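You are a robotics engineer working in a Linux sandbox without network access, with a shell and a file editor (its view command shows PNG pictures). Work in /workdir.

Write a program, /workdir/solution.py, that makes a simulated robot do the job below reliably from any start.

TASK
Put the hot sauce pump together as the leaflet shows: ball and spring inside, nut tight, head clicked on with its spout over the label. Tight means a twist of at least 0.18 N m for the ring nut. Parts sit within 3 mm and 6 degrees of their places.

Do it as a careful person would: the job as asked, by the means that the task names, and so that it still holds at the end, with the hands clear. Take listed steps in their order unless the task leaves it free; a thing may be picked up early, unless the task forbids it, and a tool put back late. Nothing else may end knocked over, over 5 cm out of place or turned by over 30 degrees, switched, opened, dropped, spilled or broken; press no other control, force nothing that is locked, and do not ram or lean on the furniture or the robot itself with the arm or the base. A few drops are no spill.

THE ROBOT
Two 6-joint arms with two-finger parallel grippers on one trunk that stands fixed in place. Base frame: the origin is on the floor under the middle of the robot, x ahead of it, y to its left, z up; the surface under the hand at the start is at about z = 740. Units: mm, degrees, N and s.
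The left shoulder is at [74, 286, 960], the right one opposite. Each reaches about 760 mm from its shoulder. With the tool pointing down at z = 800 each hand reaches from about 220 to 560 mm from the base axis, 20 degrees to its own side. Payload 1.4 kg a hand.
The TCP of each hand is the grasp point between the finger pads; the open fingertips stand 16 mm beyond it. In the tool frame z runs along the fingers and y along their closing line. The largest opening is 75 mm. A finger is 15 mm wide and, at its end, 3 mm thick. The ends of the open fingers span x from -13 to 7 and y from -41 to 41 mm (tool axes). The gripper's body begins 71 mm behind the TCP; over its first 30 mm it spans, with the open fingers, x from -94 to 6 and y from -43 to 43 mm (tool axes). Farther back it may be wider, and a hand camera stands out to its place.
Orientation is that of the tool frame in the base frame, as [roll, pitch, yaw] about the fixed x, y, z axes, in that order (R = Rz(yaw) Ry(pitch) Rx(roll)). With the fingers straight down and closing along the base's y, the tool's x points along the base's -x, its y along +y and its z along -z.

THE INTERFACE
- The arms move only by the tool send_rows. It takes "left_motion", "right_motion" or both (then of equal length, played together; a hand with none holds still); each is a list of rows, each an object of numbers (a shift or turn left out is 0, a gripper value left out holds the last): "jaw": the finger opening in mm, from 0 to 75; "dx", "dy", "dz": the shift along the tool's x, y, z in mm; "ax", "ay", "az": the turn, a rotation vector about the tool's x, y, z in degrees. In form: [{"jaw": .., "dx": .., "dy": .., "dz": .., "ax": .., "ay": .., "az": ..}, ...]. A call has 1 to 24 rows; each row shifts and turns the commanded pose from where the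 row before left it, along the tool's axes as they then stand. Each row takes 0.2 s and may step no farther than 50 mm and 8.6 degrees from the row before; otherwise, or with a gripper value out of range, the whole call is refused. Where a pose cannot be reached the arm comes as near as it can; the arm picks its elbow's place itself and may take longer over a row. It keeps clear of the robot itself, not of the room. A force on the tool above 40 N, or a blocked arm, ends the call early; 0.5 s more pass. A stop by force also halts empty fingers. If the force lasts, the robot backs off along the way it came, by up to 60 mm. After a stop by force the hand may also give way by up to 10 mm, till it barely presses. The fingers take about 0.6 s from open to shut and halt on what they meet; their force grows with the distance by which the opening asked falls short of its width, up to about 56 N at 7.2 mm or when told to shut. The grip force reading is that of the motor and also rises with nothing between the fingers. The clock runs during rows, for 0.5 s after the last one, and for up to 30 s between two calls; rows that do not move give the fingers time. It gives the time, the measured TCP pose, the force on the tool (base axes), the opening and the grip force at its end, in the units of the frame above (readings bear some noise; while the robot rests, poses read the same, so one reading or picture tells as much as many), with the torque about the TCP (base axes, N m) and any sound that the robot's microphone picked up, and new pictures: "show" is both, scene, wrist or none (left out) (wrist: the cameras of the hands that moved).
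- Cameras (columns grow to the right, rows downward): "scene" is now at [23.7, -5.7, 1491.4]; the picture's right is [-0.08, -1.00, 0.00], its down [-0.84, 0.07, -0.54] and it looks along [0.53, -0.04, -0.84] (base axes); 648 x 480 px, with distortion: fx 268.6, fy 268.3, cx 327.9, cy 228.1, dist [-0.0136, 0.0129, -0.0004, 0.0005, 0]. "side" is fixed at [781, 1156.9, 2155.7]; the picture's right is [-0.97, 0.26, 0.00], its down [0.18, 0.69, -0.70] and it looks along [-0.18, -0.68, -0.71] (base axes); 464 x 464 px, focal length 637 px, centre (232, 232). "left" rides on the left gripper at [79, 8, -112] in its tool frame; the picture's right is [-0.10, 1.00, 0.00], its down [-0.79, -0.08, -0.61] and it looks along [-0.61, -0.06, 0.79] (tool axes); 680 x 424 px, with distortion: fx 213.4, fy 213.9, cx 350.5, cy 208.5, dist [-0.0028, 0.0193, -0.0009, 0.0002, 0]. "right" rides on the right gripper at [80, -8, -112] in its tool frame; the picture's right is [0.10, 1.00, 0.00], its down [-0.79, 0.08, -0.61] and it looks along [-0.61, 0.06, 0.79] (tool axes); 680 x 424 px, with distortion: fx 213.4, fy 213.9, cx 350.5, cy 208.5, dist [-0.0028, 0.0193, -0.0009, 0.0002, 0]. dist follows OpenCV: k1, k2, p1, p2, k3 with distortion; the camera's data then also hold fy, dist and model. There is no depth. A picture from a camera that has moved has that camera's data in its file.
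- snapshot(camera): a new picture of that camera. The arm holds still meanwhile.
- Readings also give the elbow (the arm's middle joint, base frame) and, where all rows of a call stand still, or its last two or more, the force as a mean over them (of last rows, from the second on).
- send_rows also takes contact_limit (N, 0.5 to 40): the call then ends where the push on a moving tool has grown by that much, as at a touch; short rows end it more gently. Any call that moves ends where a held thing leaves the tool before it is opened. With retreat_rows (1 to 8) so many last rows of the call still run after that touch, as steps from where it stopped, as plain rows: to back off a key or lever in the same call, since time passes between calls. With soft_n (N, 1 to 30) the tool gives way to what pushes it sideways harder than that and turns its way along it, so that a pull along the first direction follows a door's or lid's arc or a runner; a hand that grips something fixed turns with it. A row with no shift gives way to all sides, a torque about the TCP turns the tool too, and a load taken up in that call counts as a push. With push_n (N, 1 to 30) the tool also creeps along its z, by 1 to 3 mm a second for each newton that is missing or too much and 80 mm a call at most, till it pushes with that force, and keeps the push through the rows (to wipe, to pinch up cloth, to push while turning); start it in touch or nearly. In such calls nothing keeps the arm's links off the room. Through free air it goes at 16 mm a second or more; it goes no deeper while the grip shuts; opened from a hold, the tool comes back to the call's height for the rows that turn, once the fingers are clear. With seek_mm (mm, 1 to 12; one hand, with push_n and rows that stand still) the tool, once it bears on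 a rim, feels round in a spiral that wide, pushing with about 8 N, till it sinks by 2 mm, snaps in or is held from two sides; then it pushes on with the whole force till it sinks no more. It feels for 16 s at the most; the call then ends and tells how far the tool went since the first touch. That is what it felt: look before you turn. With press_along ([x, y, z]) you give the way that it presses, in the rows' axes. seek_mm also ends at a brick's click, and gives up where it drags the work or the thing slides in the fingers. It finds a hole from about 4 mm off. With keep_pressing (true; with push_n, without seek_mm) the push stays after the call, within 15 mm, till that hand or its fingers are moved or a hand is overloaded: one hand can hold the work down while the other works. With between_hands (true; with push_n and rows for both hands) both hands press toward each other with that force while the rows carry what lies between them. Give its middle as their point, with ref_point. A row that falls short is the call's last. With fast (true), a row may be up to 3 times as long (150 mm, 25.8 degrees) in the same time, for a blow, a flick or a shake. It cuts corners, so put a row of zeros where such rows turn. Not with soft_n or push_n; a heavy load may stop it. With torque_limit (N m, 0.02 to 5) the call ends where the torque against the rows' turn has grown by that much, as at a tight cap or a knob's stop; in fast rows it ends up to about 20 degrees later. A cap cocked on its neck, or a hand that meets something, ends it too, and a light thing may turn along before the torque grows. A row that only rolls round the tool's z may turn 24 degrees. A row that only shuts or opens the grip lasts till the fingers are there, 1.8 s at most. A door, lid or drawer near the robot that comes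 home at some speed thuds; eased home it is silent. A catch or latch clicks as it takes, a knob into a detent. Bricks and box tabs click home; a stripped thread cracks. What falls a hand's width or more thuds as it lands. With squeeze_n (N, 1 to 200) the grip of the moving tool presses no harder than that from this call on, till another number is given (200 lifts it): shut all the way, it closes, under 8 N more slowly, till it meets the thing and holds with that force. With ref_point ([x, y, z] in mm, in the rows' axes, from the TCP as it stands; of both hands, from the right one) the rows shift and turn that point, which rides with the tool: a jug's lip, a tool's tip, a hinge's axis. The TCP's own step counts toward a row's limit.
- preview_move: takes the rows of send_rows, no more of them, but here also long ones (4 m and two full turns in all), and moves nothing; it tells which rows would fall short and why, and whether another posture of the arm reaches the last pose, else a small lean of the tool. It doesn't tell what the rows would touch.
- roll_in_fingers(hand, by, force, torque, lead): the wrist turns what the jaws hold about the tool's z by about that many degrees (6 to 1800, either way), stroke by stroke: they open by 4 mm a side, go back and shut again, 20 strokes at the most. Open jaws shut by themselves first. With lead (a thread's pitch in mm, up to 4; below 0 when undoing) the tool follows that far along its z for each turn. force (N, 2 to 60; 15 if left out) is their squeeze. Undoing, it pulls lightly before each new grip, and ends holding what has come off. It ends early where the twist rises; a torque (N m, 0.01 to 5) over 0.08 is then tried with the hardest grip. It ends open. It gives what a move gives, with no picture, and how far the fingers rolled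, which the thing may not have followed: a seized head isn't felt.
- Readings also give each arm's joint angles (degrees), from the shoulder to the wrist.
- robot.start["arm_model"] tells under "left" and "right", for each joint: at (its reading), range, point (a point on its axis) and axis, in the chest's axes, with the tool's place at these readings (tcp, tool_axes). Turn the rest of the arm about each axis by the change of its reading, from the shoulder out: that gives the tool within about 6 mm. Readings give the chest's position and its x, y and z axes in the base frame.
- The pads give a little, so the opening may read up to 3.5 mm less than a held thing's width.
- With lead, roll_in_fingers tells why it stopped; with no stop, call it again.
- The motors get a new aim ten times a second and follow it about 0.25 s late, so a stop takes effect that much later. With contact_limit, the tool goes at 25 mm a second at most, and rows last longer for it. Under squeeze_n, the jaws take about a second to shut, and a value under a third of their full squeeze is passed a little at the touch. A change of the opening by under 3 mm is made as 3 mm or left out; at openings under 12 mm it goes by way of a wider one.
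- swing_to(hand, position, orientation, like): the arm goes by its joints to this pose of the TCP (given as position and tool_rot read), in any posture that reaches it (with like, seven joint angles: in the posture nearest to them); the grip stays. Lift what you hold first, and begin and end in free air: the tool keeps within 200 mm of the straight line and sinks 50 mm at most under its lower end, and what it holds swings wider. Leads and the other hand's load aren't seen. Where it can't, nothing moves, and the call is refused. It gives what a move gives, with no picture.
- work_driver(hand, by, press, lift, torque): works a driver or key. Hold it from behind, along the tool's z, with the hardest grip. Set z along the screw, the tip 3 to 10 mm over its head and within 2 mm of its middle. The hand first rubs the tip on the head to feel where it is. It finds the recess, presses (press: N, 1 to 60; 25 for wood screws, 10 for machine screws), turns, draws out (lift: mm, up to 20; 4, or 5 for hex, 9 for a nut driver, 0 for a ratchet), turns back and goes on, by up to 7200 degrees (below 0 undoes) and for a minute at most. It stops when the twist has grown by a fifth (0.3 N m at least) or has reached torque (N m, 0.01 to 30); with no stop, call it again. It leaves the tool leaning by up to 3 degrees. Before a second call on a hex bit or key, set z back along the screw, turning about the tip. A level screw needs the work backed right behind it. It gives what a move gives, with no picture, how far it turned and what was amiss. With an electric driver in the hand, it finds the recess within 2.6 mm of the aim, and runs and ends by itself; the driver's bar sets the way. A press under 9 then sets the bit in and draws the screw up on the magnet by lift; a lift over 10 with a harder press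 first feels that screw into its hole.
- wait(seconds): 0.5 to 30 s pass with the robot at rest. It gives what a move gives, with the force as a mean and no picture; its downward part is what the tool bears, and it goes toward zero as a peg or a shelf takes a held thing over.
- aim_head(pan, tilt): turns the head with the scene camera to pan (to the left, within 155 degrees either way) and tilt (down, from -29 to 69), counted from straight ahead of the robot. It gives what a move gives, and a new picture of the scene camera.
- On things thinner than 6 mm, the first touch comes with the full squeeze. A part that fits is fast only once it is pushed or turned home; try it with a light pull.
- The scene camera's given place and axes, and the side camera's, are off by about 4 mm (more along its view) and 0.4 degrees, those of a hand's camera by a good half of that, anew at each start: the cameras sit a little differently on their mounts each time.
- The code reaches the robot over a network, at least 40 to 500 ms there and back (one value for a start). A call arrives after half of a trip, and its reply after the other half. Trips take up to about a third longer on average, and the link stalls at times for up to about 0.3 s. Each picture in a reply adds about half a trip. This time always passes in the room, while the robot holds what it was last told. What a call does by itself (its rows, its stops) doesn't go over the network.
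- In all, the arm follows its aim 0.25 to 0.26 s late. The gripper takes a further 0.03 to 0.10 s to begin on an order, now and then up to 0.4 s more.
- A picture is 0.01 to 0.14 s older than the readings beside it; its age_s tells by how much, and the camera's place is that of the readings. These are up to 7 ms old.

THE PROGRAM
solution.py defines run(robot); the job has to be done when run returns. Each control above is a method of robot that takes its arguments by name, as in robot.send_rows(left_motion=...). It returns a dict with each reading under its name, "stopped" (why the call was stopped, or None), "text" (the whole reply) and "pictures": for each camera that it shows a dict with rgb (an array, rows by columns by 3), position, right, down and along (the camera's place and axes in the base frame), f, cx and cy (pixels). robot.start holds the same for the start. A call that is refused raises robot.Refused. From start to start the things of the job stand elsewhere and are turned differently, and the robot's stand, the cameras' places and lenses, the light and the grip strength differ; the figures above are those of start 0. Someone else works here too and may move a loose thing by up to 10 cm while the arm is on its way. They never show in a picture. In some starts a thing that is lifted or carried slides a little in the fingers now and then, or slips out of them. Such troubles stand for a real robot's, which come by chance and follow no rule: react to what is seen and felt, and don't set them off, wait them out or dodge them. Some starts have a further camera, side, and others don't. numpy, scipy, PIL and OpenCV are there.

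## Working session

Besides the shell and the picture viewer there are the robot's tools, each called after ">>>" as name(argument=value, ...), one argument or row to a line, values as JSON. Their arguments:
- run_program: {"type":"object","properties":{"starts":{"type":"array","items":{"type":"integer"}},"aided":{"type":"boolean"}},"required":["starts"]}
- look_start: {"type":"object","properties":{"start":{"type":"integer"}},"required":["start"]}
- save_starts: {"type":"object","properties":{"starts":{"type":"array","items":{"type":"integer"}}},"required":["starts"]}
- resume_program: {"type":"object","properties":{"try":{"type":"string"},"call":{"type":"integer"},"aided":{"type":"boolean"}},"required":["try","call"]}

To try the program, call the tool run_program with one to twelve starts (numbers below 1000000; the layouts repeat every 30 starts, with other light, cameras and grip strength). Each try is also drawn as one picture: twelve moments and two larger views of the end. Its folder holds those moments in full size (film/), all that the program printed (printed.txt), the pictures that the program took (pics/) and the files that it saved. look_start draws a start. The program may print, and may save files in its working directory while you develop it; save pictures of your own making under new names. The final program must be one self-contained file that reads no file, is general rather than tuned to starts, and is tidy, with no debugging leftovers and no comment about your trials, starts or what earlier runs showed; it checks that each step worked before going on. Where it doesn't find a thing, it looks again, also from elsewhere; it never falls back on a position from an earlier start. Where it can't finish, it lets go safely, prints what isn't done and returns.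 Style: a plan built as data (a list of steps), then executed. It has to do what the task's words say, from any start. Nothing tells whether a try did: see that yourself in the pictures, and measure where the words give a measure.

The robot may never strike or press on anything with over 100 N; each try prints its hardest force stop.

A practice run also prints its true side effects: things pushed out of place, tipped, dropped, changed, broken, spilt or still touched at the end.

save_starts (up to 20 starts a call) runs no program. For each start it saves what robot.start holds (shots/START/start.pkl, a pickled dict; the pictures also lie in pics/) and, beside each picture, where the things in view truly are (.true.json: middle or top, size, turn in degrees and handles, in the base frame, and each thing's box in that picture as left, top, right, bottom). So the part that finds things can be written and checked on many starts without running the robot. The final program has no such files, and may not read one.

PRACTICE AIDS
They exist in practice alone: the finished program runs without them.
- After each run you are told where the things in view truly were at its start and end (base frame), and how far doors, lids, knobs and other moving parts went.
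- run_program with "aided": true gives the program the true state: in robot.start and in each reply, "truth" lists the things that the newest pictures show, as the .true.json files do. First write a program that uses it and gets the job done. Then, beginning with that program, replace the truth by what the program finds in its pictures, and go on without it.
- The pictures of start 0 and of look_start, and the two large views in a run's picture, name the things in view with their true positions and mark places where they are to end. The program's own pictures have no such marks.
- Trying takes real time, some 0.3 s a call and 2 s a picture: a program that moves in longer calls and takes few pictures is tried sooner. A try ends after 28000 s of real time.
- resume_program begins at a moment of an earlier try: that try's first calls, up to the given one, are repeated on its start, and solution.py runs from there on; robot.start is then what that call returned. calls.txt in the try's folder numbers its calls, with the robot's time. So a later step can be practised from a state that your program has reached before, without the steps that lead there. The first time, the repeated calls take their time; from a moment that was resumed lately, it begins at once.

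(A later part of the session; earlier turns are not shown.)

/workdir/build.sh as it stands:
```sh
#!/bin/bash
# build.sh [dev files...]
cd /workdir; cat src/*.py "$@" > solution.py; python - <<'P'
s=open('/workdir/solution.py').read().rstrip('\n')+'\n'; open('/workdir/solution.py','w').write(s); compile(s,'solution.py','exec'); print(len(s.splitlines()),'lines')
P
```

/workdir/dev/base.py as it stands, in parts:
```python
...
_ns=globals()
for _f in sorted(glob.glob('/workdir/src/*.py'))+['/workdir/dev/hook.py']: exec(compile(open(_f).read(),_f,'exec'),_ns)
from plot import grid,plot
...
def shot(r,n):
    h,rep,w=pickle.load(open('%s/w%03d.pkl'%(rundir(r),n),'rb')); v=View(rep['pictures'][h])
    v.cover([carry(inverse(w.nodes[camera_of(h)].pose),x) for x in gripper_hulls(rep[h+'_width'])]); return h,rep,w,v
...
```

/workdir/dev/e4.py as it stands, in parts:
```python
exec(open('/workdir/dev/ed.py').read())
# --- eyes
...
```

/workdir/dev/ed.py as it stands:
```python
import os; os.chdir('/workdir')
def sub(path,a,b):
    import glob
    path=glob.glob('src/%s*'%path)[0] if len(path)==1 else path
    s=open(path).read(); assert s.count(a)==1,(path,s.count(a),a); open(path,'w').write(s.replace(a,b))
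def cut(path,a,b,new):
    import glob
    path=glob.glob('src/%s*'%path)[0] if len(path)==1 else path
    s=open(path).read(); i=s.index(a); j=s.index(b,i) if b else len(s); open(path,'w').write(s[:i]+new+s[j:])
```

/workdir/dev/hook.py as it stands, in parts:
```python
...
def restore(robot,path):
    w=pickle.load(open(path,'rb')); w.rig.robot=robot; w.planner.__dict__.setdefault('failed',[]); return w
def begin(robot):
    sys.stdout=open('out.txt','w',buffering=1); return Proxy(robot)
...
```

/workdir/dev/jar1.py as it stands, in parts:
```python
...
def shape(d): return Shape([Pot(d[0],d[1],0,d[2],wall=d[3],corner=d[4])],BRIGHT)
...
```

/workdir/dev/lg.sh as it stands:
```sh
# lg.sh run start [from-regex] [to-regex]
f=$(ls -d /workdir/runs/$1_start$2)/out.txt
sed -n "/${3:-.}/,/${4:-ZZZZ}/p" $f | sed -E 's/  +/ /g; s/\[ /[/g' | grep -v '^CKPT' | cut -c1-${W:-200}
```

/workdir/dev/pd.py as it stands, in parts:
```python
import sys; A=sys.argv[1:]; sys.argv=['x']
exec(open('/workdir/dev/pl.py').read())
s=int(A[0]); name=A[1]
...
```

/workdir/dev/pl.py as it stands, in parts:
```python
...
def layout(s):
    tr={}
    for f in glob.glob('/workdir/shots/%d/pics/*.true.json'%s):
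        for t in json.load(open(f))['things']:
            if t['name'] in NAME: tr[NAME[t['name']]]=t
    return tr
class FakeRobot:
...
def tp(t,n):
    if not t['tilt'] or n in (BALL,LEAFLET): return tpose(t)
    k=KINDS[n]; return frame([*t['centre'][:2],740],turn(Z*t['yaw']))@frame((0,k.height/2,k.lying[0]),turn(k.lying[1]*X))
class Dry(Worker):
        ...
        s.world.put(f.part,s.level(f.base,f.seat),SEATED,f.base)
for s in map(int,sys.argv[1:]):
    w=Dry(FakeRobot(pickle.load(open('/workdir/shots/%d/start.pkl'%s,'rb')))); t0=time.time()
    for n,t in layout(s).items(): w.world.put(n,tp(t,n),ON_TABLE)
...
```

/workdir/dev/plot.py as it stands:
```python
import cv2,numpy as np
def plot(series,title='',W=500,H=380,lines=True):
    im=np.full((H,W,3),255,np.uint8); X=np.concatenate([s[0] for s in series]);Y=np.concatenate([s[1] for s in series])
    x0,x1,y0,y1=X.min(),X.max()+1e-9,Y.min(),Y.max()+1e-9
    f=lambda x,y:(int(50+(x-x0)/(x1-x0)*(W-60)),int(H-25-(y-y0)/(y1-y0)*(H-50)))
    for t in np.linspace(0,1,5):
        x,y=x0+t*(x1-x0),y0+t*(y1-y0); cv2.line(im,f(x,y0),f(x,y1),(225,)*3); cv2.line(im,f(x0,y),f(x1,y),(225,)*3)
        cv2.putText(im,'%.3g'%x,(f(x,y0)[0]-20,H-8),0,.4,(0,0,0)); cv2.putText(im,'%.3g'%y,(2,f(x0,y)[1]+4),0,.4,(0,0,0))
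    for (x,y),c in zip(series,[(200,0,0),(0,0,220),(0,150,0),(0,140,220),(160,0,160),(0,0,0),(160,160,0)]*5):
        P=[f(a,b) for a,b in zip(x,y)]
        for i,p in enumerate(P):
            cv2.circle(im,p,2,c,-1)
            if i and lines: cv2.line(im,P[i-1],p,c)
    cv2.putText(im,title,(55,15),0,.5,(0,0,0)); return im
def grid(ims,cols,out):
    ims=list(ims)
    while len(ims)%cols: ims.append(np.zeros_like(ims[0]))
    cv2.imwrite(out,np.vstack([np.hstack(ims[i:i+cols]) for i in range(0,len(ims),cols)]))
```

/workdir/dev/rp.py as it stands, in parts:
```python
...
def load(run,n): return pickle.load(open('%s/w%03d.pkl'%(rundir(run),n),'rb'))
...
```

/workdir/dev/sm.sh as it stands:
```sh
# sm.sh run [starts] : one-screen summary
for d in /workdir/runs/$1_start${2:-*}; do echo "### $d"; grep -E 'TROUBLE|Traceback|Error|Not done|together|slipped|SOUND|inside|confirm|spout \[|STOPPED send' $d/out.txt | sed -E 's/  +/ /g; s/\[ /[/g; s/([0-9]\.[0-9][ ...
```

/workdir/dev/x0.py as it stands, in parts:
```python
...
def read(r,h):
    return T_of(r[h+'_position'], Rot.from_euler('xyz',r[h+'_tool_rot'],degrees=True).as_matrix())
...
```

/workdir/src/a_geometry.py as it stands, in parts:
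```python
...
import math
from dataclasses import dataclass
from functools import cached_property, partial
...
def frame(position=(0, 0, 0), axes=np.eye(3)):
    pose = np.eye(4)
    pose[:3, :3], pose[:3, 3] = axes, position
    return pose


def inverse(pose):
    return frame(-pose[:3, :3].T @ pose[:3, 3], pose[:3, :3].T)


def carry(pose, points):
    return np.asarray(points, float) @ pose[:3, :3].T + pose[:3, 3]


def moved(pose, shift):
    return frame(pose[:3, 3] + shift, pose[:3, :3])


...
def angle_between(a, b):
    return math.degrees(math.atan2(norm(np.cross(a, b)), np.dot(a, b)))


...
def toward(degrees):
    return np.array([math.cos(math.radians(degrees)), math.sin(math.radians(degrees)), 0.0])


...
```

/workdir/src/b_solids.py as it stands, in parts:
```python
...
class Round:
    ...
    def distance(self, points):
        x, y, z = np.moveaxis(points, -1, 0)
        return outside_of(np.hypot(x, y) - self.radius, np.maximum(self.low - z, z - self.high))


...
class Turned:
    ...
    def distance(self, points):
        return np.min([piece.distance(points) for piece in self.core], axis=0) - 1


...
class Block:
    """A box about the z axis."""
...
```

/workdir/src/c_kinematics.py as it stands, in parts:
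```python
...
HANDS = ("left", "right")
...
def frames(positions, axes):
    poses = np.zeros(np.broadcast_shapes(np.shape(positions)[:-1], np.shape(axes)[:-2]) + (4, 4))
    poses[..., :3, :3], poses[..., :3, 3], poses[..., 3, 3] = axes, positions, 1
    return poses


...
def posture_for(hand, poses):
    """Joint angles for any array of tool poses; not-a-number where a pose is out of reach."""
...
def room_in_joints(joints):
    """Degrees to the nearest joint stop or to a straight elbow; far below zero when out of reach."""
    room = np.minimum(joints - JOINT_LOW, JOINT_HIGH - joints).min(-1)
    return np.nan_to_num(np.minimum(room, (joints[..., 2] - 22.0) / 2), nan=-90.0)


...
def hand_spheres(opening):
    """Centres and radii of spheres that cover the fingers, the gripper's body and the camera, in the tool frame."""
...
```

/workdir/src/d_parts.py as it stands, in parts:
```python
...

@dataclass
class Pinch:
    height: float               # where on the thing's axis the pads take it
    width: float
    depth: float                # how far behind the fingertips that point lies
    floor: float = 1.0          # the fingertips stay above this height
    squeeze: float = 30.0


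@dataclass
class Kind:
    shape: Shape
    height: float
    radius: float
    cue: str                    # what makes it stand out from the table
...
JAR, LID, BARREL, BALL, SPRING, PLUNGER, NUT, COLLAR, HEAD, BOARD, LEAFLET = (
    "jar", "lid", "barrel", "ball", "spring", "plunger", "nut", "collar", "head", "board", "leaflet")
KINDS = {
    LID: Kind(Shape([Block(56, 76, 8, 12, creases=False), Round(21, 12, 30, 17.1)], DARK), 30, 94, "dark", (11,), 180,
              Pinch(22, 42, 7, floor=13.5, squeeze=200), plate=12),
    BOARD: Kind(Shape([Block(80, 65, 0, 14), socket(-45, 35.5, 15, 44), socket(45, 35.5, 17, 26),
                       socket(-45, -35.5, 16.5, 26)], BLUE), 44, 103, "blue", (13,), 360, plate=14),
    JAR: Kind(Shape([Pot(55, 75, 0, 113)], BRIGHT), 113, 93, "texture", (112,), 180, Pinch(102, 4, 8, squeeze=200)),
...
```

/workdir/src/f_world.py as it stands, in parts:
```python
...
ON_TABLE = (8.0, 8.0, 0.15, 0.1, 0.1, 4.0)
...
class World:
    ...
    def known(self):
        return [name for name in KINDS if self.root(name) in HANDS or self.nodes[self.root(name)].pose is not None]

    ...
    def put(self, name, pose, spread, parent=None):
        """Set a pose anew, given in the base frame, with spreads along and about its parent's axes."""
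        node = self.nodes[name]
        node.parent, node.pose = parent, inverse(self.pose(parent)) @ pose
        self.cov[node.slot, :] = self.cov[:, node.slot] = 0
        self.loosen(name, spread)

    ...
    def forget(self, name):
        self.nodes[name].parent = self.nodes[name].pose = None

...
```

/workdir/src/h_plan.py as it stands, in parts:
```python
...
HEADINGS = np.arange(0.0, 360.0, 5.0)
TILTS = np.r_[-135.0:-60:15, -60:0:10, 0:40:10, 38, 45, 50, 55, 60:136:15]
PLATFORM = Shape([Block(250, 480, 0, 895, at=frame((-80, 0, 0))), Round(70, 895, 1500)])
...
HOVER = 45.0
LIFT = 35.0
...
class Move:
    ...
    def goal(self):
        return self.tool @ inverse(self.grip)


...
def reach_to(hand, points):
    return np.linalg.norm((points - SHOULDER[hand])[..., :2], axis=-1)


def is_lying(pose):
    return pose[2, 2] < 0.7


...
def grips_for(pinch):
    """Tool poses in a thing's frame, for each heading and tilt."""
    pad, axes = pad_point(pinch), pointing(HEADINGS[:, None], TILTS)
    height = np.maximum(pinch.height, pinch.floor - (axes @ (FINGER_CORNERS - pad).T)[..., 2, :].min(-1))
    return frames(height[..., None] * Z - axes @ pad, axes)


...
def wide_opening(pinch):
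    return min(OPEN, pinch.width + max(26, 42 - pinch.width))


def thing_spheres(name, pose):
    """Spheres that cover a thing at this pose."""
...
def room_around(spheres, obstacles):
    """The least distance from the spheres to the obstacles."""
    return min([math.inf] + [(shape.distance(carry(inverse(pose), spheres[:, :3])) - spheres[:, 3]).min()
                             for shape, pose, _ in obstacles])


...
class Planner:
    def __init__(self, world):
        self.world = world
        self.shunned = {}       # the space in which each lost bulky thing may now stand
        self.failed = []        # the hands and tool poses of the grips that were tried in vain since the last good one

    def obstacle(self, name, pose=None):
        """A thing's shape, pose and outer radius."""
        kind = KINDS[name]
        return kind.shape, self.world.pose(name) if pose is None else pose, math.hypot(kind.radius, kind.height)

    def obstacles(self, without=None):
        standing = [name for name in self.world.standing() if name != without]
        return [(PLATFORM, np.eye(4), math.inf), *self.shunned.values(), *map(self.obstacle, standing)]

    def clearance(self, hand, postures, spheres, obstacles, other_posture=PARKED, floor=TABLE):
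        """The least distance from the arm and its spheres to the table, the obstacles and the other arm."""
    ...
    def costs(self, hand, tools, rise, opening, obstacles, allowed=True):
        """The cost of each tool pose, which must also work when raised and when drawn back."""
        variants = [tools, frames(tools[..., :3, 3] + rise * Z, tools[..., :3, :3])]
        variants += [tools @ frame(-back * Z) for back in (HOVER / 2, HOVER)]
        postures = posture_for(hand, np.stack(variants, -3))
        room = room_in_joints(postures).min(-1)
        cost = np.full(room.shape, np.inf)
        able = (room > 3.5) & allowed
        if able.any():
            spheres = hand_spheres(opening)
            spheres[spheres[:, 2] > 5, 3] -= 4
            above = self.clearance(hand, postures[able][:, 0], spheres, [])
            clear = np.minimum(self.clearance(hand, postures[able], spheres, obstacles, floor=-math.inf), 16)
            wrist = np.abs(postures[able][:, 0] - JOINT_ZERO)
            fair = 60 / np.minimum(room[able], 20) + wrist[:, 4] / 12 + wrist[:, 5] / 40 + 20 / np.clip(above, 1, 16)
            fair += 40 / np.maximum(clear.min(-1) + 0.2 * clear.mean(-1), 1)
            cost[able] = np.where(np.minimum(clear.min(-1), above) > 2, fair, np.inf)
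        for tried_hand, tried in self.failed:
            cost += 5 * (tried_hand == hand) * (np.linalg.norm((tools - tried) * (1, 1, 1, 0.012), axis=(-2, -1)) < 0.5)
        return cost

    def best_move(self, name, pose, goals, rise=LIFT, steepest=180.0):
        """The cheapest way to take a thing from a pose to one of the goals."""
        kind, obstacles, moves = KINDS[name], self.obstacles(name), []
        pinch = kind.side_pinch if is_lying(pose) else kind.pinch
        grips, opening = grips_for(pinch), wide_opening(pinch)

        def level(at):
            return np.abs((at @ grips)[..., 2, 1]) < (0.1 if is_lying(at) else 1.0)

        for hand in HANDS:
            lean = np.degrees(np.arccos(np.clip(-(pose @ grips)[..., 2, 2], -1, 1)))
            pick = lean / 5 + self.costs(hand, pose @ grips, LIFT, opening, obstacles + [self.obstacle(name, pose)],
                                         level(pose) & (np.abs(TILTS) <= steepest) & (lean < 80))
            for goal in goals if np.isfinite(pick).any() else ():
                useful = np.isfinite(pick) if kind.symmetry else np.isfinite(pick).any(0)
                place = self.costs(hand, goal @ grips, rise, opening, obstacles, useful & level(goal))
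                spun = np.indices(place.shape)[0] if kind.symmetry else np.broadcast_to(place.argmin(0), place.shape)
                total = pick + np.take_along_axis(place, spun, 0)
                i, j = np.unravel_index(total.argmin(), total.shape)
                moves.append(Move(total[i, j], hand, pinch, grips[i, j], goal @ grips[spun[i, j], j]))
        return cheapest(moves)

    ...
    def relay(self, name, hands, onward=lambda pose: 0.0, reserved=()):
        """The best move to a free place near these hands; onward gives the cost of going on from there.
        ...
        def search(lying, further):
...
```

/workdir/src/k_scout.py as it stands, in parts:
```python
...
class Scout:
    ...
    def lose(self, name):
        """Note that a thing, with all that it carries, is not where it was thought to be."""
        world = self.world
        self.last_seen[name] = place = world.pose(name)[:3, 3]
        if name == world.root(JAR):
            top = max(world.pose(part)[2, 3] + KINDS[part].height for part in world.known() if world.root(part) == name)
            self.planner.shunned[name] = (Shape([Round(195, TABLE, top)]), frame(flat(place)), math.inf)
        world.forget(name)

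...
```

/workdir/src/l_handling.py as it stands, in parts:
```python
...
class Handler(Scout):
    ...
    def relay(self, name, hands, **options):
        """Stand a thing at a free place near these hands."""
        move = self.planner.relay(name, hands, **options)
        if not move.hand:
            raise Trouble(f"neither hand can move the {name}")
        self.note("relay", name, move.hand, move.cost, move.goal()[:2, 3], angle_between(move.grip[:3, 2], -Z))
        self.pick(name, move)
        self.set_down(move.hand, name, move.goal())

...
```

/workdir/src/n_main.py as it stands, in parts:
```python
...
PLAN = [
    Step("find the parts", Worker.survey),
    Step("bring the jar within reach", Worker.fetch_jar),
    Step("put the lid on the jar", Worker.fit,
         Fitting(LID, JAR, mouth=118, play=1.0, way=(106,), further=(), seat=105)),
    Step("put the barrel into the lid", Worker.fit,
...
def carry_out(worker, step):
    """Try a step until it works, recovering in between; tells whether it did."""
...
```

```bash
cd /workdir; for d in runs/02[4-9]_* runs/031_*; do grep -H "is not where it was @" $d/out.txt 2>/dev/null | sed -E 's/.*runs\///; s/\/out.txt: +!! TROUBLE//; s/is not where it was//' | cut -c1-90; done | uniq -c; W=230 bash dev/lg.sh 031 83 'collar over' 'TRUTH' | head -30;  W=230 bash dev/lg.sh 031 86 'find the' 'put the lid' | grep -v pic | head -50
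```

```text
      3 025_start0 the head  @ give_lost < expect < close_on < pick < install
      1 025_start1 the nut  @ give_lost < expect < close_on < pick < install
      1 026_start32 the jar  @ insert < install < fit < carry_out < carry_out < run
      2 026_start32 the ball  @ give_lost < close_on < pick < install < fit
      2 026_start32 the ball  @ give_lost < expect < close_on < pick < install
      6 026_start33 the head  @ give_lost < expect < aim_spout < carry_out < carry_out < run
      5 026_start37 the lid  @ give_lost < expect < tighten < carry_out < carry_out < run
      1 026_start42 the spring  @ give_lost < expect < close_on < pick < relay
      1 027_start39 the collar  @ give_lost < expect < close_on < pick < relay
      1 027_start41 the spring  @ give_lost < expect < close_on < pick < relay
      1 027_start59 the ball  @ give_lost < expect < close_on < pick < relay
      1 027_start59 the jar  @ give_lost < close_on < drag_jar < fetch_jar < carry_out
      2 027_start59 the jar  @ give_lost < expect < close_on < drag_jar < fetch_jar
      1 027_start67 the jar  @ give_lost < close_on < drag_jar < fetch_jar < carry_out
      2 029_start44 the spring  @ give_lost < close_on < pick < relay < fetch
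      2 029_start44 the spring  @ give_lost < expect < close_on < pick < relay
      1 029_start44 the spring  @ give_lost < close_on < pick < relay < fetch
      1 029_start44 the spring  @ give_lost < expect < close_on < pick < relay
      1 029_start54 the lid  @ give_lost < expect < close_on < pick < install
      2 029_start54 the jar  @ insert < install < fit < carry_out < carry_out < run
      1 029_start89 the plunger  @ give_lost < expect < close_on < pick < install
      1 031_start82 the head  @ give_lost < expect < close_on < pick < relay
      1 031_start83 the collar  @ give_lost < expect < close_on < pick < relay
      1 031_start86 the lid  @ give_lost < expect < close_on < pick < relay
===== put the portion collar over the rod
 [277 1041s] fit collar left 20.332584205017252 10.0
 pic 129 l head 0.88 collar 0.91
 pic 130 l head 0.82 collar 0.91
 pic 131 l head 0.81 collar 0.85
 [283 1062s] pick miss [0.39 -0.11 1.1 ]
 [285 1066s] grip 22.9 29.2
 pic 132 l head 0.85 collar 0.74
 after pick collar [405, 348] z[773, 787] yaw0.0 tilt0
 pic 133 l lid 0.83 collar 0.65
 pic 134 l lid 0.87 head 0.82 collar 0.56
 [290 1085s] brought 106 [1.1 0.83 0.26 -0.06 -0.14 -0.01]
 pic 135 l lid 0.86 head 0.79 collar 0.59
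 [291 1090s] brought 86 [0.62 0.46 -1.13 0.18 0.12 -0.01]
 pic 136 l lid 0.83 head 0.78 collar 0.56
 [292 1095s] brought 73 [0.64 0.79 -3.2 0.2 0.12 0.09]
 pic 137 l lid 0.84 head 0.81 collar 0.64
 [293 1100s] brought 56 [1.05 0.56 -1.6 0.24 0.12 -0.12]
 pic 138 l lid 0.83 head 0.87 collar 0.63
 [294 1104s] brought 43 [0.52 0.52 -2.57 0.33 0.18 -0.06]
 pic 139 l lid 0.84 head 0.86 collar 0.50
 [295 1108s] brought 37 [1.56 -0.73 0. -0.09 -0.1 0.02]
 pic 140 l lid 0.78 head 0.76 collar 0.84
 [298 1115s] confirm collar True 0.8392198592131616 [1.26 0.14 1.78 -0.47 -0.66 -0. ]
 TRUTH collar [303, 36] z[882, 896] yaw-56.0 tilt0 | jar [303, 36] z[740, 853] yaw-112.0 tilt0 | plunger [303, 36] z[845, 926] yaw130.0 tilt0 cpu 2
===== find the parts
 [22 47s] found lid [(313 110 740 m0.47 s0.70), (343 96 740 m0.43 s0.29), (328 99 740 m0.41 s0.28)]
 [22 47s] found board [(456 -259 739 m0.83 s0.66), (457 -258 739 m0.85 s0.54), (480 -247 739 m0.58 s0.32), (460 -243 740 m0.58 s0.23)]
 [26 67s] found board [(457 -256 739 m0.87 s0.70), (456 -256 739 m0.89 s0.56), (454 -246 740 m0.58 s0.25), (460 -246 740 m0.58 s0.21)]
 [26 67s] found jar [(577 19 739 m0.48 s0.68)]
 [26 67s] label vote 0.2
 [26 67s] found nut [(235 -316 740 m0.48 s0.77)]
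 [26 67s] found head [(412 338 740 m0.69 s0.72)]
 [26 67s] found collar [(310 -115 740 m0.61 s0.75), (304 -118 751 m0.59 s0.46 L), (317 -113 751 m0.59 s0.45 L), (304 -112 751 m0.56 s0.44 L)]
 [26 67s] found barrel [(475 -456 739 m0.62 s0.74), (424 -270 753 m0.84 s0.16), (589 -213 740 m0.60 s0.17), (596 -183 754 m0.42 s0.21 L), (574 -255 740 m0.59 s0.16), (516 -258 754 m0.44 s0.18 L), (566 -296 754 m0.42 s0.18 L)]
 [26 67s] found plunger [(425 -268 754 m0.56 s0.77), (557 -255 753 m0.52 s0.28 L), (572 -270 753 m0.52 s0.26 L), (577 -255 740 m0.38 s0.27), (586 -199 753 m0.47 s0.22 L), (589 -210 740 m0.57 s0.15)]
 [26 67s] found spring [(579 -254 740 m0.61 s0.75), (566 -261 751 m0.69 s0.47 L), (605 -249 751 m0.69 s0.46 L), (568 -237 751 m0.61 s0.35 L), (589 -210 740 m0.64 s0.21)]
 [26 67s] found ball [(592 -211 739 m0.82 s0.82)]
 TRUTH lid [317, 107] z[740, 770] yaw-114.0 tilt0
 | board [463, -261] z[740, 784] yaw-86.0 tilt0
 | jar [585, 15] z[740, 853] yaw70.0 tilt0
 | leaflet [824, -72] z[740, 1005] yaw-94.0 tilt0
 | nut [244, -314] z[740, 761] yaw157.0 tilt0
 | head [449, 302] z[740, 769] yaw36.0 tilt0
 | collar [319, -116] z[740, 754] yaw41.0 tilt0
 | barrel [480, -458] z[740, 844] yaw15.0 tilt0
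 | plunger [432, -271] z[754, 835] yaw0.0 tilt0
 | spring [585, -257] z[740, 780] yaw-161.0 tilt0
 | ball [598, -215] z[740, 754] yaw-10.0 tilt0 cpu 24
 FOUND lid [308. 110.] | board [456. -259.] | jar [579. 18.] | leaflet [715. -63.] | nut [235. -317.] | head [412. 340.] | collar [311. -116.] | barrel [476. -458.] | plunger [425. -270.] | spring [578. -255.] | ball [591. -212.]
===== bring the jar within reach
 [26 67s] jar path [[578.8271047959386, 18.369698728080614], [308.82710479593857, 48.369698728080614]] ['lid']
 [26 67s] relay lid left 15.304478357977553 [340. 240.] 0.0
bring the jar within reach: the lid is not where it was
 recover; truth: lid [345, 51] z[740, 770] yaw-114.0 tilt0 | jar [585, 15] z[740, 853] yaw70.0 tilt0 | nut [244, -314] z[740, 761] yaw157.0 tilt0 | head [449, 302] z[740, 769] yaw36.0 tilt0 | collar [319, -116] z[740, 754] yaw41.0
 [44 134s] found lid [(337 52 740 m0.78 s0.70), (349 57 740 m0.53 s0.28), (355 51 740 m0.54 s0.24)]
 [44 134s] jar path [[582.4113694268526, 15.677735580731312], [312.4113694268526, 45.67773558073131]] ['lid']
 [44 134s] relay lid left 15.382266493628283 [340. 240.] 0.0
 [52 154s] grip 40.3 56.5
 [58 171s] set down [0.44 -0.46 1.11 -0.03 -0.11 0.15]
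 after set_down lid [349, 237] z[740, 770] yaw-120.0 tilt0
 [61 178s] jar path [[587.583385183432, 16.329778108982033], [317.58338518343203, 46.32977810898203]] []
 [61 178s] drag left 12.7829817083269 [53.5 5.15 108.26] 29.999999999999996 [317.58 46.33]
 [71 206s] grip 3.8 56.4
 [72 209s] dragged [-19.05 -4.44 -1.53 1.32 3.29 -4.09] [0. 0. 0.] [10.1, -0.6, -0.5]
 [73 212s] dragged [-5.92 -1.7 1.35 0.71 0.55 -2.54] [-19.05 -4.44 -1.53] [10.6, -2.1, -0.9]
 [74 215s] dragged [-2.97 -0.74 1.17 0.71 -0.02 -2.51] [-24.97 -6.14 -0.18] [13.4, -1.3, 0.3]
 [75 218s] dragged [0.22 0.51 1.19 0.53 -0.65 -1.44] [-27.94 -6.88 1. ] [11.1, -1.0, -0.4]
 [76 221s] dragged [0.06 0.16 0.76 0.52 -0.75 -1.84] [-27.72 -6.37 2.18] [13.4, -1.3, -0.2]
 [77 224s] dragged [0.12 1.03 0.53 0.61 -0.71 -1.19] [-27.66 -6.21 2.94] [11.0, -2.2, -1.3]
 after drag_jar jar [331, 49] z[740, 853] yaw72.0 tilt0
 [81 233s] jar path [[323.379639675186, 49.90746751659185], [323.379639675186, 49.90746751659185]] []
 TRUTH jar [331, 49] z[740, 853] yaw72.0 tilt0 cpu 10
===== put the lid on the jar
```

```bash
cd /workdir; cat > dev/mc.py <<'P'
# mc.py : share of displaced things that no grip can take
src=open('/workdir/dev/pl.py').read(); exec(src[:src.index('for s in map')])
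rng=np.random.default_rng(0); cases=[]
order=[s.fitting.part for s in PLAN if s.fitting]
for s in range(30):
    w=Dry(FakeRobot(pickle.load(open('/workdir/shots/%d/start.pkl'%s,'rb')))); W=w.world
    for n,t in layout(s).items(): W.put(n,tp(t,n),ON_TABLE)
    for n in order:
        if n not in W.known(): continue
        p0=W.pose(n); k=0
        while k<12:
            p=moved(p0,rng.uniform(50,100)*toward(rng.uniform(0,360)))
            if p0[2,3]>750 and not is_lying(p0): p=moved(p,-14*Z)
            k+=.2
            sp=thing_spheres(n,p)
            if room_around(sp,w.planner.obstacles(n))<8 or (sp[:,0]-sp[:,3]).min()<195: continue
            k+=.8; W2=copy.deepcopy(W); W2.put(n,p,ON_TABLE); cases.append((s,n,W2))
        W.forget(n)
        if n==LID: W.put(JAR,frame((305,0,740)),ON_TABLE)
pickle.dump(cases,open('/workdir/dev/mc.pkl','wb')); print(len(cases))
P
cat > dev/mc2.py <<'P'
exec(open('/workdir/dev/base.py').read())
cases=pickle.load(open('/workdir/dev/mc.pkl','rb')); bad=[]
def can(pl,name,pinch=None):
    pose=pl.world.pose(name); kind=KINDS[name]; pinch=pinch or (kind.side_pinch if is_lying(pose) else kind.pinch); G=pose@grips_for(pinch)
    lean=np.degrees(np.arccos(np.clip(-G[...,2,2],-1,1))); ok=(np.abs(G[...,2,1])<(.1 if is_lying(pose) else 1))&(lean<80)
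    for h in sorted(HANDS,key=lambda h:reach_to(h,pose[:3,3])):
        if np.isfinite(pl.costs(h,G,LIFT,wide_opening(pinch),pl.obstacles(name)+[pl.obstacle(name)],ok)).any(): return True
    return False
if __name__=='__main__':
  for s,n,W in cases:
    if not can(Planner(W),n):
        p=W.pose(n); bad.append((s,n,W)); print(s,n,p[:3,3].round(),'L'*int(is_lying(p)),'reach',round(min(reach_to(h,p[:3,3]) for h in HANDS)))
  print(len(bad),len(cases)); pickle.dump(bad,open('/workdir/dev/mcbad.pkl','wb'))
P
export OMP_NUM_THREADS=1; python dev/mc.py; time timeout 570 python dev/mc2.py
```

```text
2637
0 plunger [750. -60. 740.]  reach 730
0 plunger [752. -30. 740.]  reach 743
0 plunger [748. -32. 740.]  reach 739
0 collar [333.  -6. 740.]  reach 401
0 collar [291.   7. 740.]  reach 373
1 nut [286. -23. 740.]  reach 357
1 nut [297. -32. 740.]  reach 357
1 nut [297. -38. 740.]  reach 353
2 ball [ 254. -243.  740.]  reach 202
2 ball [ 255. -274.  740.]  reach 196
2 ball [ 260. -225.  740.]  reach 213
2 ball [ 258. -249.  740.]  reach 205
2 collar [316.  32. 740.]  reach 371
3 spring [ 733. -310.  740.]  reach 673
6 plunger [320. -51. 740.]  reach 360
6 nut [ 707. -162.  740.]  reach 662
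6 nut [ 727. -192.  740.]  reach 676
7 lid [796. 231. 740.]  reach 739
7 lid [769. 212. 740.]  reach 715
7 lid [796. 234. 740.]  reach 739
7 nut [ 747. -491.  740.]  reach 713
8 collar [688.  74. 740.]  reach 667
8 collar [744. -28. 740.]  reach 736
8 collar [745. -59. 740.]  reach 726
8 collar [733.  20. 740.]  reach 729
8 head [725.  54. 740.]  reach 709
8 head [714.  36. 740.]  reach 706
8 head [733. 133. 740.]  reach 694
8 head [765. 145. 740.]  reach 722
10 spring [289.  14. 740.]  reach 366
10 spring [285.  40. 740.]  reach 344
10 spring [285.  13. 740.]  reach 365
12 spring [262. -94. 752.] L reach 288
12 spring [ 342. -137.  752.] L reach 326
12 spring [256. -93. 752.] L reach 285
12 spring [ 233. -107.  752.] L reach 259
13 collar [284.   7. 740.]  reach 369
13 collar [220.  34. 740.]  reach 310
13 collar [224.  23. 740.]  reach 322
14 nut [694.  -4. 740.]  reach 700
16 collar [309. -40. 740.]  reach 360
18 spring [309. -31. 740.]  reach 367
18 spring [306. -20. 740.]  reach 373
19 collar [322. -31. 740.]  reach 376
19 collar [293.  -8. 740.]  reach 373
19 collar [285.  28. 740.]  reach 353
19 collar [279.  30. 740.]  reach 348
20 ball [339. -35. 736.]  reach 385
20 head [772. 315. 740.]  reach 712
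21 ball [303. -15. 740.]  reach 375
21 ball [299.   4. 740.]  reach 381
21 ball [304.  15. 740.]  reach 375
22 collar [737. -84. 740.]  reach 710
23 collar [309. -32. 740.]  reach 366
23 collar [331. -46. 740.]  reach 372
23 collar [335.  14. 740.]  reach 397
23 collar [299. -40. 740.]  reach 353
24 plunger [ 468. -371.  753.] L reach 414
25 lid [768. 156. 740.]  reach 723
25 lid [752. 115. 740.]  reach 716
25 lid [760. 101. 740.]  reach 728
25 spring [772.  48. 740.]  reach 755
25 spring [755.  -2. 740.]  reach 756
25 spring [753. -19. 740.]  reach 748
25 spring [735. -54. 740.]  reach 719
25 spring [760.  55. 740.]  reach 741
26 collar [331. -39. 740.]  reach 376
26 collar [298. -29. 740.]  reach 361
29 ball [730.  55. 740.]  reach 713
29 ball [734.  17. 740.]  reach 731
29 ball [777.  43. 740.]  reach 762
29 ball [759. 197. 740.]  reach 706
29 ball [726.  43. 740.]  reach 714
73 2637
real	2m31.088s
user	2m21.423s
sys	0m9.608s
```

```bash
cd /workdir; cat > dev/mc3.py <<'P'
__name__='x'; exec(open('/workdir/dev/mc2.py').read())
from dataclasses import replace
bad=[b for b in pickle.load(open('/workdir/dev/mcbad.pkl','rb')) if KINDS[JAR].shape.solids[0].half_x and (Block(55,75,0,113).distance(carry(inverse(b[2].pose(JAR)),b[2].pose(b[1])[None,:3,3]+5*Z))>0).all()]
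bad.append((82,HEAD,shot('031:82',229)[2]))
TILTS=np.r_[-135.0:-60:15, -60:0:10, 0:40:10, 38:76:2.5, 90:136:15]
def costs(self, hand, tools, rise, opening, obstacles, allowed=True):
    variants = [tools, frames(tools[..., :3, 3] + 15 * Z, tools[..., :3, :3])]
    variants += [tools @ frame(-back * Z) for back in (HOVER / 2, HOVER)]
    postures = posture_for(hand, np.stack(variants, -3)); room = room_in_joints(postures).min(-1); cost = np.full(room.shape, np.inf)
    able = (room > 0.5) & allowed
    if able.any():
        spheres = hand_spheres(opening); spheres[spheres[:, 2] > 5, 3] -= 4
        above = self.clearance(hand, postures[able][:, 0], spheres, [])
        clear = self.clearance(hand, postures[able], spheres, obstacles, floor=-math.inf)
        cost[able]=np.where((clear.min(-1)>-3)&(above>-1),1,np.inf)
    return cost
Planner.costs=costs
for s,n,W in bad:
    k=KINDS[n]; p=W.pose(n); pin=k.side_pinch if is_lying(p) else k.pinch
    hi=pin if is_lying(p) else replace(pin,height=pin.height+.4*(k.height-pin.height),depth=min(pin.depth,5))
    print(s,n,p[:3,3].round(),'L'*int(is_lying(p)),round(min(reach_to(h,p[:3,3]) for h in HANDS)),can(Planner(W),n),can(Planner(W),n,hi))
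P
export OMP_NUM_THREADS=1; python dev/mc3.py
```

```text
0 plunger [750. -60. 740.]  730 True True
0 plunger [752. -30. 740.]  743 True True
0 plunger [748. -32. 740.]  739 True True
2 ball [ 254. -243.  740.]  202 True True
2 ball [ 255. -274.  740.]  196 True True
2 ball [ 260. -225.  740.]  213 True True
2 ball [ 258. -249.  740.]  205 True True
3 spring [ 733. -310.  740.]  673 True True
6 nut [ 707. -162.  740.]  662 True True
6 nut [ 727. -192.  740.]  676 True True
7 lid [796. 231. 740.]  739 False False
7 lid [769. 212. 740.]  715 True True
7 lid [796. 234. 740.]  739 False False
7 nut [ 747. -491.  740.]  713 False False
8 collar [688.  74. 740.]  667 True True
8 collar [744. -28. 740.]  736 False False
8 collar [745. -59. 740.]  726 False False
8 collar [733.  20. 740.]  729 False False
8 head [725.  54. 740.]  709 False True
8 head [714.  36. 740.]  706 True True
8 head [733. 133. 740.]  694 True True
8 head [765. 145. 740.]  722 False True
12 spring [262. -94. 752.] L 288 False False
12 spring [ 342. -137.  752.] L 326 True True
12 spring [256. -93. 752.] L 285 False False
12 spring [ 233. -107.  752.] L 259 True True
13 collar [220.  34. 740.]  310 False False
13 collar [224.  23. 740.]  322 False False
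14 nut [694.  -4. 740.]  700 False True
20 head [772. 315. 740.]  712 False True
22 collar [737. -84. 740.]  710 False False
24 plunger [ 468. -371.  753.] L 414 True True
25 lid [768. 156. 740.]  723 False True
25 lid [752. 115. 740.]  716 False True
25 lid [760. 101. 740.]  728 False False
25 spring [772.  48. 740.]  755 False False
25 spring [755.  -2. 740.]  756 False False
25 spring [753. -19. 740.]  748 False False
25 spring [735. -54. 740.]  719 True True
25 spring [760.  55. 740.]  741 False False
29 ball [730.  55. 740.]  713 False False
29 ball [734.  17. 740.]  731 False False
29 ball [777.  43. 740.]  762 False False
29 ball [759. 197. 740.]  706 False False
29 ball [726.  43. 740.]  714 False False
82 head [ 742. -275.  740.]  683 True True
```

```bash
cd /workdir; for s in 79 82; do echo "#### $s"; grep -n -E -B9 -A6 'left the tool.*@' runs/031_start$s/out.txt | sed -E 's/  +/ /g; s/\[ /[/g' | grep -v STOPPED | sed -E 's/stopped in row.*measured one//' | cut -c1-330; done; grep -B12 -A4 "limit at 40" runs/031_start77/out.txt | cut -c1-150
```

```text
#### 79
76- [64 194s] fit lid left 21.505666855459374 20.0
77- pic 29 l lid 0.77 head 0.76
78- pic 30 l lid 0.72 head 0.76
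79- pic 31 l lid 0.70 head 0.76
80- [72 219s] pick miss [-1.07 1.25 -0.76]
81- [74 222s] grip 41.0 54.6
82- pic 32 l lid 0.72 head 0.78
83- after pick lid [566, 221] z[765, 798] yaw178.0 tilt1
85: !! TROUBLE the left arm stopped:  @ play < travel < go_to < inspect < insert < install
86-put the lid on the jar: the left arm stopped: 
87- recover; truth: lid [527, 111] z[740, 770] yaw151.0 tilt0 | jar [309, -37] z[740, 853] yaw-94.0 tilt0 | nut [218, -191] z[740, 761] yaw3.0 tilt0 | head [598, -40] z[740, 769] yaw8.0 tilt0 | collar [370, 240] z[740, 754] yaw-178.0 tilt0 | barrel [346, -160] z[740, 844] yaw-114.0 tilt0 | plunger [392, -438] z[740, 821] yaw112.
88- pic 33 l jar 0.80 head 0.86 barrel 0.65
89- pic 34 l head 0.84
90- pic 35 l jar 0.68 head 0.93
91- pic 36 l jar 0.73 head 0.87 barrel 0.73
--
93- pic 38 r head 0.79
94- [90 262s] found lid [(527 107 740 m0.94 s0.74)]
95- [90 262s] fit lid left 19.77953402477757 9.999999999999998
96- pic 39 l lid 0.73
97- pic 40 l lid 0.68
98- pic 41 l lid 0.68
99- [99 289s] pick miss [0.53 1.08 0.92]
100- [101 292s] grip 40.5 55.4
102: !! TROUBLE the left arm stopped:  @ play < ease < settle < lift < pick
103- after pick lid [528, 110] z[740, 770] yaw149.0 tilt0
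104-put the lid on the jar: the left arm stopped: 
105- recover; truth: lid [528, 110] z[740, 770] yaw149.0 tilt0 | jar [309, -37] z[740, 853] yaw-94.0 tilt0 | nut [218, -191] z[740, 761] yaw3.0 tilt0 | head [598, -40] z[740, 769] yaw8.0 tilt0 | collar [370, 240] z[740, 754] yaw-178.0 tilt0 | barrel [346, -160] z[740, 844] yaw-114.0 tilt0 | plunger [392, -438] z[740, 821] yaw112
106- pic 42 l head 0.95
107- pic 43 l head 0.73 collar 0.93
108- pic 44 l head 0.81
#### 82
178- [150 454s] fit spring right 18.61748508268078 0.0
179- pic 77 r board 0.58 nut 0.84 head 0.86 plunger 0.49 spring 0.87
180- pic 78 r board 0.55 nut 0.67 head 0.85 spring 0.81
181- pic 79 r board 0.51 nut 0.64 head 0.86 spring 0.77
182- [157 478s] pick miss [-1.51 -1.45 3.43]
183- pic 80 r board 0.52 nut 0.62 head 0.85 spring 0.84
184- [158 482s] pick miss [-0.98 0.7 0.4 ]
185- [160 485s] grip 22.2 26.8
187: !! TROUBLE the right arm stopped:  @ play < ease < settle < lift < pick
188- after pick spring [520, -308] z[749, 782] yaw75.0 tilt90
189-put the spring into the barrel: the right arm stopped: 
190- recover; truth: lid [300, -70] z[845, 875] yaw-173.0 tilt0 | jar [301, -69] z[740, 853] yaw7.0 tilt0 | nut [537, -455] z[740, 761] yaw-89.0 tilt0 | head [659, -251] z[740, 769] yaw-33.0 tilt0 | collar [649, -97] z[740, 754] yaw148.0 tilt0 | barrel [300, -70] z[774, 878] yaw86.0 tilt0 | plunger [490, -525] z[740, 821] yaw-13
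191- pic 81 r board 0.63 nut 0.86 head 0.89 plunger 0.59
192- pic 82 r board 0.60 nut 0.59
193- pic 83 r board 0.67 head 0.85
--
214- [185 559s] pick miss [-2.98 -2.57 4.19]
215- pic 97 r board 0.58 nut 0.80 head 0.78 collar 0.61 plunger 0.75 spring 0.54
216- [186 564s] pick miss [-2.44 -2.42 3.69]
217- pic 98 r board 0.58 nut 0.79 head 0.81 collar 0.60 plunger 0.74 spring 0.55
218- [187 568s] pick miss [-2.06 -2.23 3.3 ]
219- [189 571s] grip 23.0 26.0
220- pic 99 r board 0.58 nut 0.77 head 0.73 collar 0.63 plunger 0.71 spring 0.72
221- after pick spring [521, -313] z[768, 800] yaw70.0 tilt89
223: !! TROUBLE the right arm stopped:  @ play < travel < go_to < set_down < relay
224- after set_down spring [527, -320] z[749, 782] yaw-114.0 tilt90
225-put the spring into the barrel: the right arm stopped: 
226- recover; truth: lid [300, -70] z[845, 875] yaw-173.0 tilt0 | jar [301, -69] z[740, 853] yaw7.0 tilt0 | nut [537, -455] z[740, 761] yaw-89.0 tilt0 | head [659, -251] z[740, 769] yaw-33.0 tilt0 | collar [649, -97] z[740, 754] yaw148.0 tilt0 | barrel [300, -70] z[774, 878] yaw86.0 tilt0 | plunger [490, -525] z[740, 821] yaw-13
227- pic 100 r board 0.60 nut 0.83 head 0.79 collar 0.73 plunger 0.66
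228- pic 101 r board 0.66 nut 0.72 plunger 0.65
229- pic 102 r board 0.56 nut 0.83 plunger 0.71
  [323 1178s] brought 86 [ 0.18  1.65 -0.19  0.36 -0.23 -0.3 ]
    pic 163 l lid 0.77 head 0.75
  [324 1182s] brought 86 [ 0.22  0.35 -0.22  0.27 -0.17 -0.02]
    pic 164 l lid 0.78 head 0.72
  [325 1186s] brought 73 [ 1.33  0.    5.53 -0.37 -0.77 -0.22]
    pic 165 l lid 0.75 head 0.76
    pic 166 l lid 0.78 head 0.70
  [329 1210s] brought 73 [ 1.56 -0.86  0.23 -0.12 -0.42 -0.02]
  [330 1213s] pressed 10 [0.6, -0.4, 11.3] 
  [331 1215s] pressed 16 [-0.3, 1.1, 16.8] 
  [332 1217s] pressed 21 [-1.4, 1.3, 21.1] 
   SOUND ['heard: snap']
   STOPPED send_rows stopped in row 3 (left hand): the force on the tool passed its limit at 40 N (the readings are from after the stop); the commande
  !! TROUBLE the left arm stopped: stopped in row 3 (left hand): the force on the tool passed its limit at 40 N (the readings are from after the stop)
  [334 1219s] pressed 25 [-1.9, 2.5, -1.1]  snap
    pic 167 l lid 0.75 head 0.76
  TRUTH head [291, -1] z[911, 941] yaw-5.0 tilt1 | jar [295, 41] z[740, 853] yaw-5.0 tilt0 | plunger [295, 41] z[845, 926] yaw57.0 tilt0 cpu 2
CKPT 10 call 338
```

```bash
cd /workdir; python - <<'P'
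import glob,re
for f in sorted(glob.glob('runs/0[23][0-9]_*/out.txt')):
    L=open(f).read().split('\n'); part=None
    for i,l in enumerate(L):
        m=re.search(r'\] (fit|relay) (\w+) ',l)
        if m: part=m.group(2)
        if 'TROUBLE' in l and ('left the tool' in l or 'slipped' in l or 'has slid' in l):
            row=re.search(r'row (\d+)',l); t=next((x for x in L[i:i+6] if 'recover; truth' in x),'')
            t=re.search(r'%s \[[^|]*'%part,t)
            print(f[5:-8],part,row and row.group(1),l.split('@')[1][:60],'|',t and t.group(0))
P
grep -c shifted runs/031_*/out.txt
```

```text
025_start0 collar 14  play < ease < settle < lift < pick | collar [372, 45] z[740, 754] yaw-20.0 tilt0 
025_start0 head 7  play < travel < go_to < insert < install < fit | head [595, 377] z[735, 771] yaw-97.0 tilt177 
026_start40 lid None  inspect < insert < install < fit < carry_out < carry_out | lid [302, -12] z[870, 903] yaw-168.0 tilt1 
027_start39 lid 10  play < ease < settle < lift < pick | lid [333, 127] z[740, 770] yaw-148.0 tilt0 
027_start39 lid None  inspect < insert < install < fit < carry_out < carry_out | lid [294, -20] z[846, 975] yaw97.0 tilt34 
029_start50 lid 8  play < travel < go_to < inspect < insert < install | lid [495, 280] z[740, 770] yaw-64.0 tilt0 
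029_start54 plunger 7  play < ease < settle < lift < pick | plunger [442, -359] z[729, 773] yaw160.0 tilt95 
029_start89 spring None  inspect < insert < install < fit < carry_out < carry_out | spring [263, -51] z[904, 944] yaw-179.0 tilt0 
031_start79 lid 8  play < travel < go_to < inspect < insert < install | lid [527, 111] z[740, 770] yaw151.0 tilt0 
031_start79 lid 9  play < ease < settle < lift < pick | lid [528, 110] z[740, 770] yaw149.0 tilt0 
031_start82 spring 11  play < ease < settle < lift < pick | spring [520, -308] z[749, 782] yaw75.0 tilt90 
031_start82 spring 5  play < travel < go_to < set_down < relay | spring [527, -320] z[749, 782] yaw-114.0 tilt90 
runs/031_start77/out.txt:6
runs/031_start79/out.txt:0
runs/031_start81/out.txt:5
runs/031_start82/out.txt:7
runs/031_start83/out.txt:6
runs/031_start86/out.txt:8
```

```bash
cd /workdir; cat > /tmp/e.py <<'P'
exec(open('/workdir/dev/ed.py').read())
sub('a','from dataclasses import dataclass','from dataclasses import dataclass, replace')
sub('h','TILTS = np.r_[-135.0:-60:15, -60:0:10, 0:40:10, 38, 45, 50, 55, 60:136:15]','TILTS = np.r_[-135.0:-60:15, -60:40:10, 38:60:3, 63, 68, 75:136:15]')
sub('h','''@dataclass
class Move:''','''@dataclass
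class Margins:
    """What a grip has to leave free: degrees in the joints, and mm to the table, to obstacles and for lifting."""
    joints: float
    table: float
    room: float
    lift: float


AMPLE, TIGHT = Margins(3.5, 2.0, 2.0, LIFT), Margins(1.2, 0.0, -3.0, 15.0)


@dataclass
class Move:''')
sub('h','''        self.world = world
        self.shunned''','''        self.world, self.margins = world, AMPLE
        self.shunned''')
sub('h','''    def obstacle(self, name, pose=None):''','''    def daring(self):
        """A planner like this one for things that are hard to get at: it takes them high up, with tight margins."""
        planner = copy.copy(self)
        planner.margins = TIGHT
        return planner

    def pinch_for(self, name, pose):
        kind = KINDS[name]
        if is_lying(pose):
            return kind.side_pinch
        if self.margins is TIGHT and kind.height > 15:
            return replace(kind.pinch, height=0.6 * kind.pinch.height + 0.4 * kind.height, depth=5)
        return kind.pinch

    def obstacle(self, name, pose=None):''')
sub('h','able = (room > 3.5) & allowed','able = (room > self.margins.joints) & allowed')
sub('h','''            fair += 40 / np.maximum(clear.min(-1) + 0.2 * clear.mean(-1), 1)
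            cost[able] = np.where(np.minimum(clear.min(-1), above) > 2, fair, np.inf)
''','''            fair += 40 / np.maximum(clear.min(-1) + 0.2 * clear.mean(-1), 1) + 5 * np.maximum(2 - clear.min(-1), 0)
            cost[able] = np.where((clear.min(-1) > self.margins.room) & (above > self.margins.table), fair, np.inf)
''')
sub('h','''        pinch = kind.side_pinch if is_lying(pose) else kind.pinch
        grips, opening = grips_for(pinch), wide_opening(pinch)
''','''        pinch = self.pinch_for(name, pose)
        grips, opening = grips_for(pinch), wide_opening(pinch)
''')
sub('h','self.costs(hand, pose @ grips, LIFT, opening, obstacles + [self.obstacle(name, pose)],\n                                         level(pose)','self.costs(hand, pose @ grips, self.margins.lift, opening, obstacles + [self.obstacle(name, pose)],\n                                         level(pose)')
sub('l','''        move = self.planner.relay(name, hands, **options)
        if not move.hand:
''','''        move = self.planner.relay(name, hands, **options)
        if not move.hand:
            move = self.planner.daring().relay(name, hands, **options)
        if not move.hand:
''')
sub('dev/hook.py',"w.planner.__dict__.setdefault('failed',[]);","w.planner.__dict__.setdefault('failed',[]); w.planner.margins=AMPLE;")
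P
python /tmp/e.py; cat > /tmp/t.py <<'P'
exec(open('/workdir/dev/base.py').read())
h,rep,w,v=shot('031:82',229); t=time.time(); pl=Planner(w)
print(pl.relay(HEAD,['right']).hand,time.time()-t); m=pl.daring().relay(HEAD,['right']); print(m.hand,m.cost,m.pinch,angle_between(m.grip[:3,2],-Z),m.goal()[:3,3],time.time()-t)
P
python /tmp/t.py; grep CKPT runs/031_start82/out.txt | tail -3; grep -n "found head" runs/031_start82/out.txt
```

```text
None 1.6815898418426514
right 38.6084204123778 Pinch(height=24.8, width=38, depth=5, floor=1.0, squeeze=200) 50.0 [ 370. -330.  740.] 2.135732889175415
CKPT 8 call 346
CKPT 9 call 405
CKPT 10 call 455
24:  [26 66s] found head [(692 -194 739 m0.55 s0.78), (693 -194 739 m0.41 s0.41)]
455:  [423 1347s] found head [(739 -276 739 m0.64 s0.80), (741 -275 739 m0.48 s0.45)]
```

```bash
cd /workdir; cat > dev/res.sh <<'P'
#!/bin/bash
# res.sh run_dir k : build a resume from checkpoint k; prints the call number
cd /workdir; cat > dev/d2.py <<E
def run(robot):
    robot=begin(robot)
    try:
        w=restore(robot,'/workdir/runs/$1/ck_$2.pkl')
        for step in PLAN[$2+1:${3:-99}]:
            if not carry_out(w,step): print('Not done'); break
    except Exception: traceback.print_exc(file=sys.stdout)
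E
./build.sh dev/hook.py $EXTRA dev/d2.py; grep "CKPT $2 " runs/$1/out.txt
P
chmod +x dev/res.sh; dev/res.sh 031_start82 9
```

```text
2577 lines
CKPT 9 call 405
```

>>> resume_program(
  try="031_start82",
  call=405,
  aided=true,
)

```text
start 82: the program ran to its end; ended at 1920 s after 214 calls; force stops 0; side effects: none; picture: runs/032_start82/film.png
truly, at the start (base frame, mm): steel sauce jar middle [513.0, -154.0, 796.0], turned 8.0 degrees; pump lid middle [532.0, 60.0, 755.0], turned -73.0 degrees; pump barrel middle [383.0, -117.0, 792.0], turned 71.0 degrees; valve ball middle [440.0, -432.0, 747.0], turned -120.0 degrees; pump spring middle [553.0, -316.0, 774.0], turned 35.0 degrees; pump plunger middle [490.0, -525.0, 780.0], turned -130.0 degrees; portion collar middle [649.0, -97.0, 747.0], turned 148.0 degrees; ring nut middle [537.0, -455.0, 750.0], turned -89.0 degrees; spout head middle [659.0, -251.0, 754.0], turned -33.0 degrees; drying board middle [520.0, -330.0, 762.0], turned -90.0 degrees
truly, at the end (base frame, mm): steel sauce jar middle [300.0, -69.0, 796.0], turned 8.0 degrees; pump lid middle [300.0, -68.0, 860.0], turned -172.0 degrees; pump barrel middle [300.0, -68.0, 826.0], turned 109.0 degrees; valve ball middle [300.0, -69.0, 793.0], turned 120.0 degrees; pump spring middle [302.0, -68.0, 825.0], turned -28.0 degrees; pump plunger middle [301.0, -68.0, 886.0], turned -25.0 degrees; portion collar middle [301.0, -69.0, 889.0], turned -176.0 degrees; ring nut middle [300.0, -68.0, 872.0], turned 29.0 degrees; spout head middle [688.0, -392.0, 753.0], turned 106.0 degrees; drying board middle [522.0, -330.0, 762.0], turned -91.0 degrees; pump leaflet middle [891.0, -170.0, 873.0], turned -88.0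 degrees; red tape gun middle [379.0, 759.0, 769.0], turned 10.0 degrees
```

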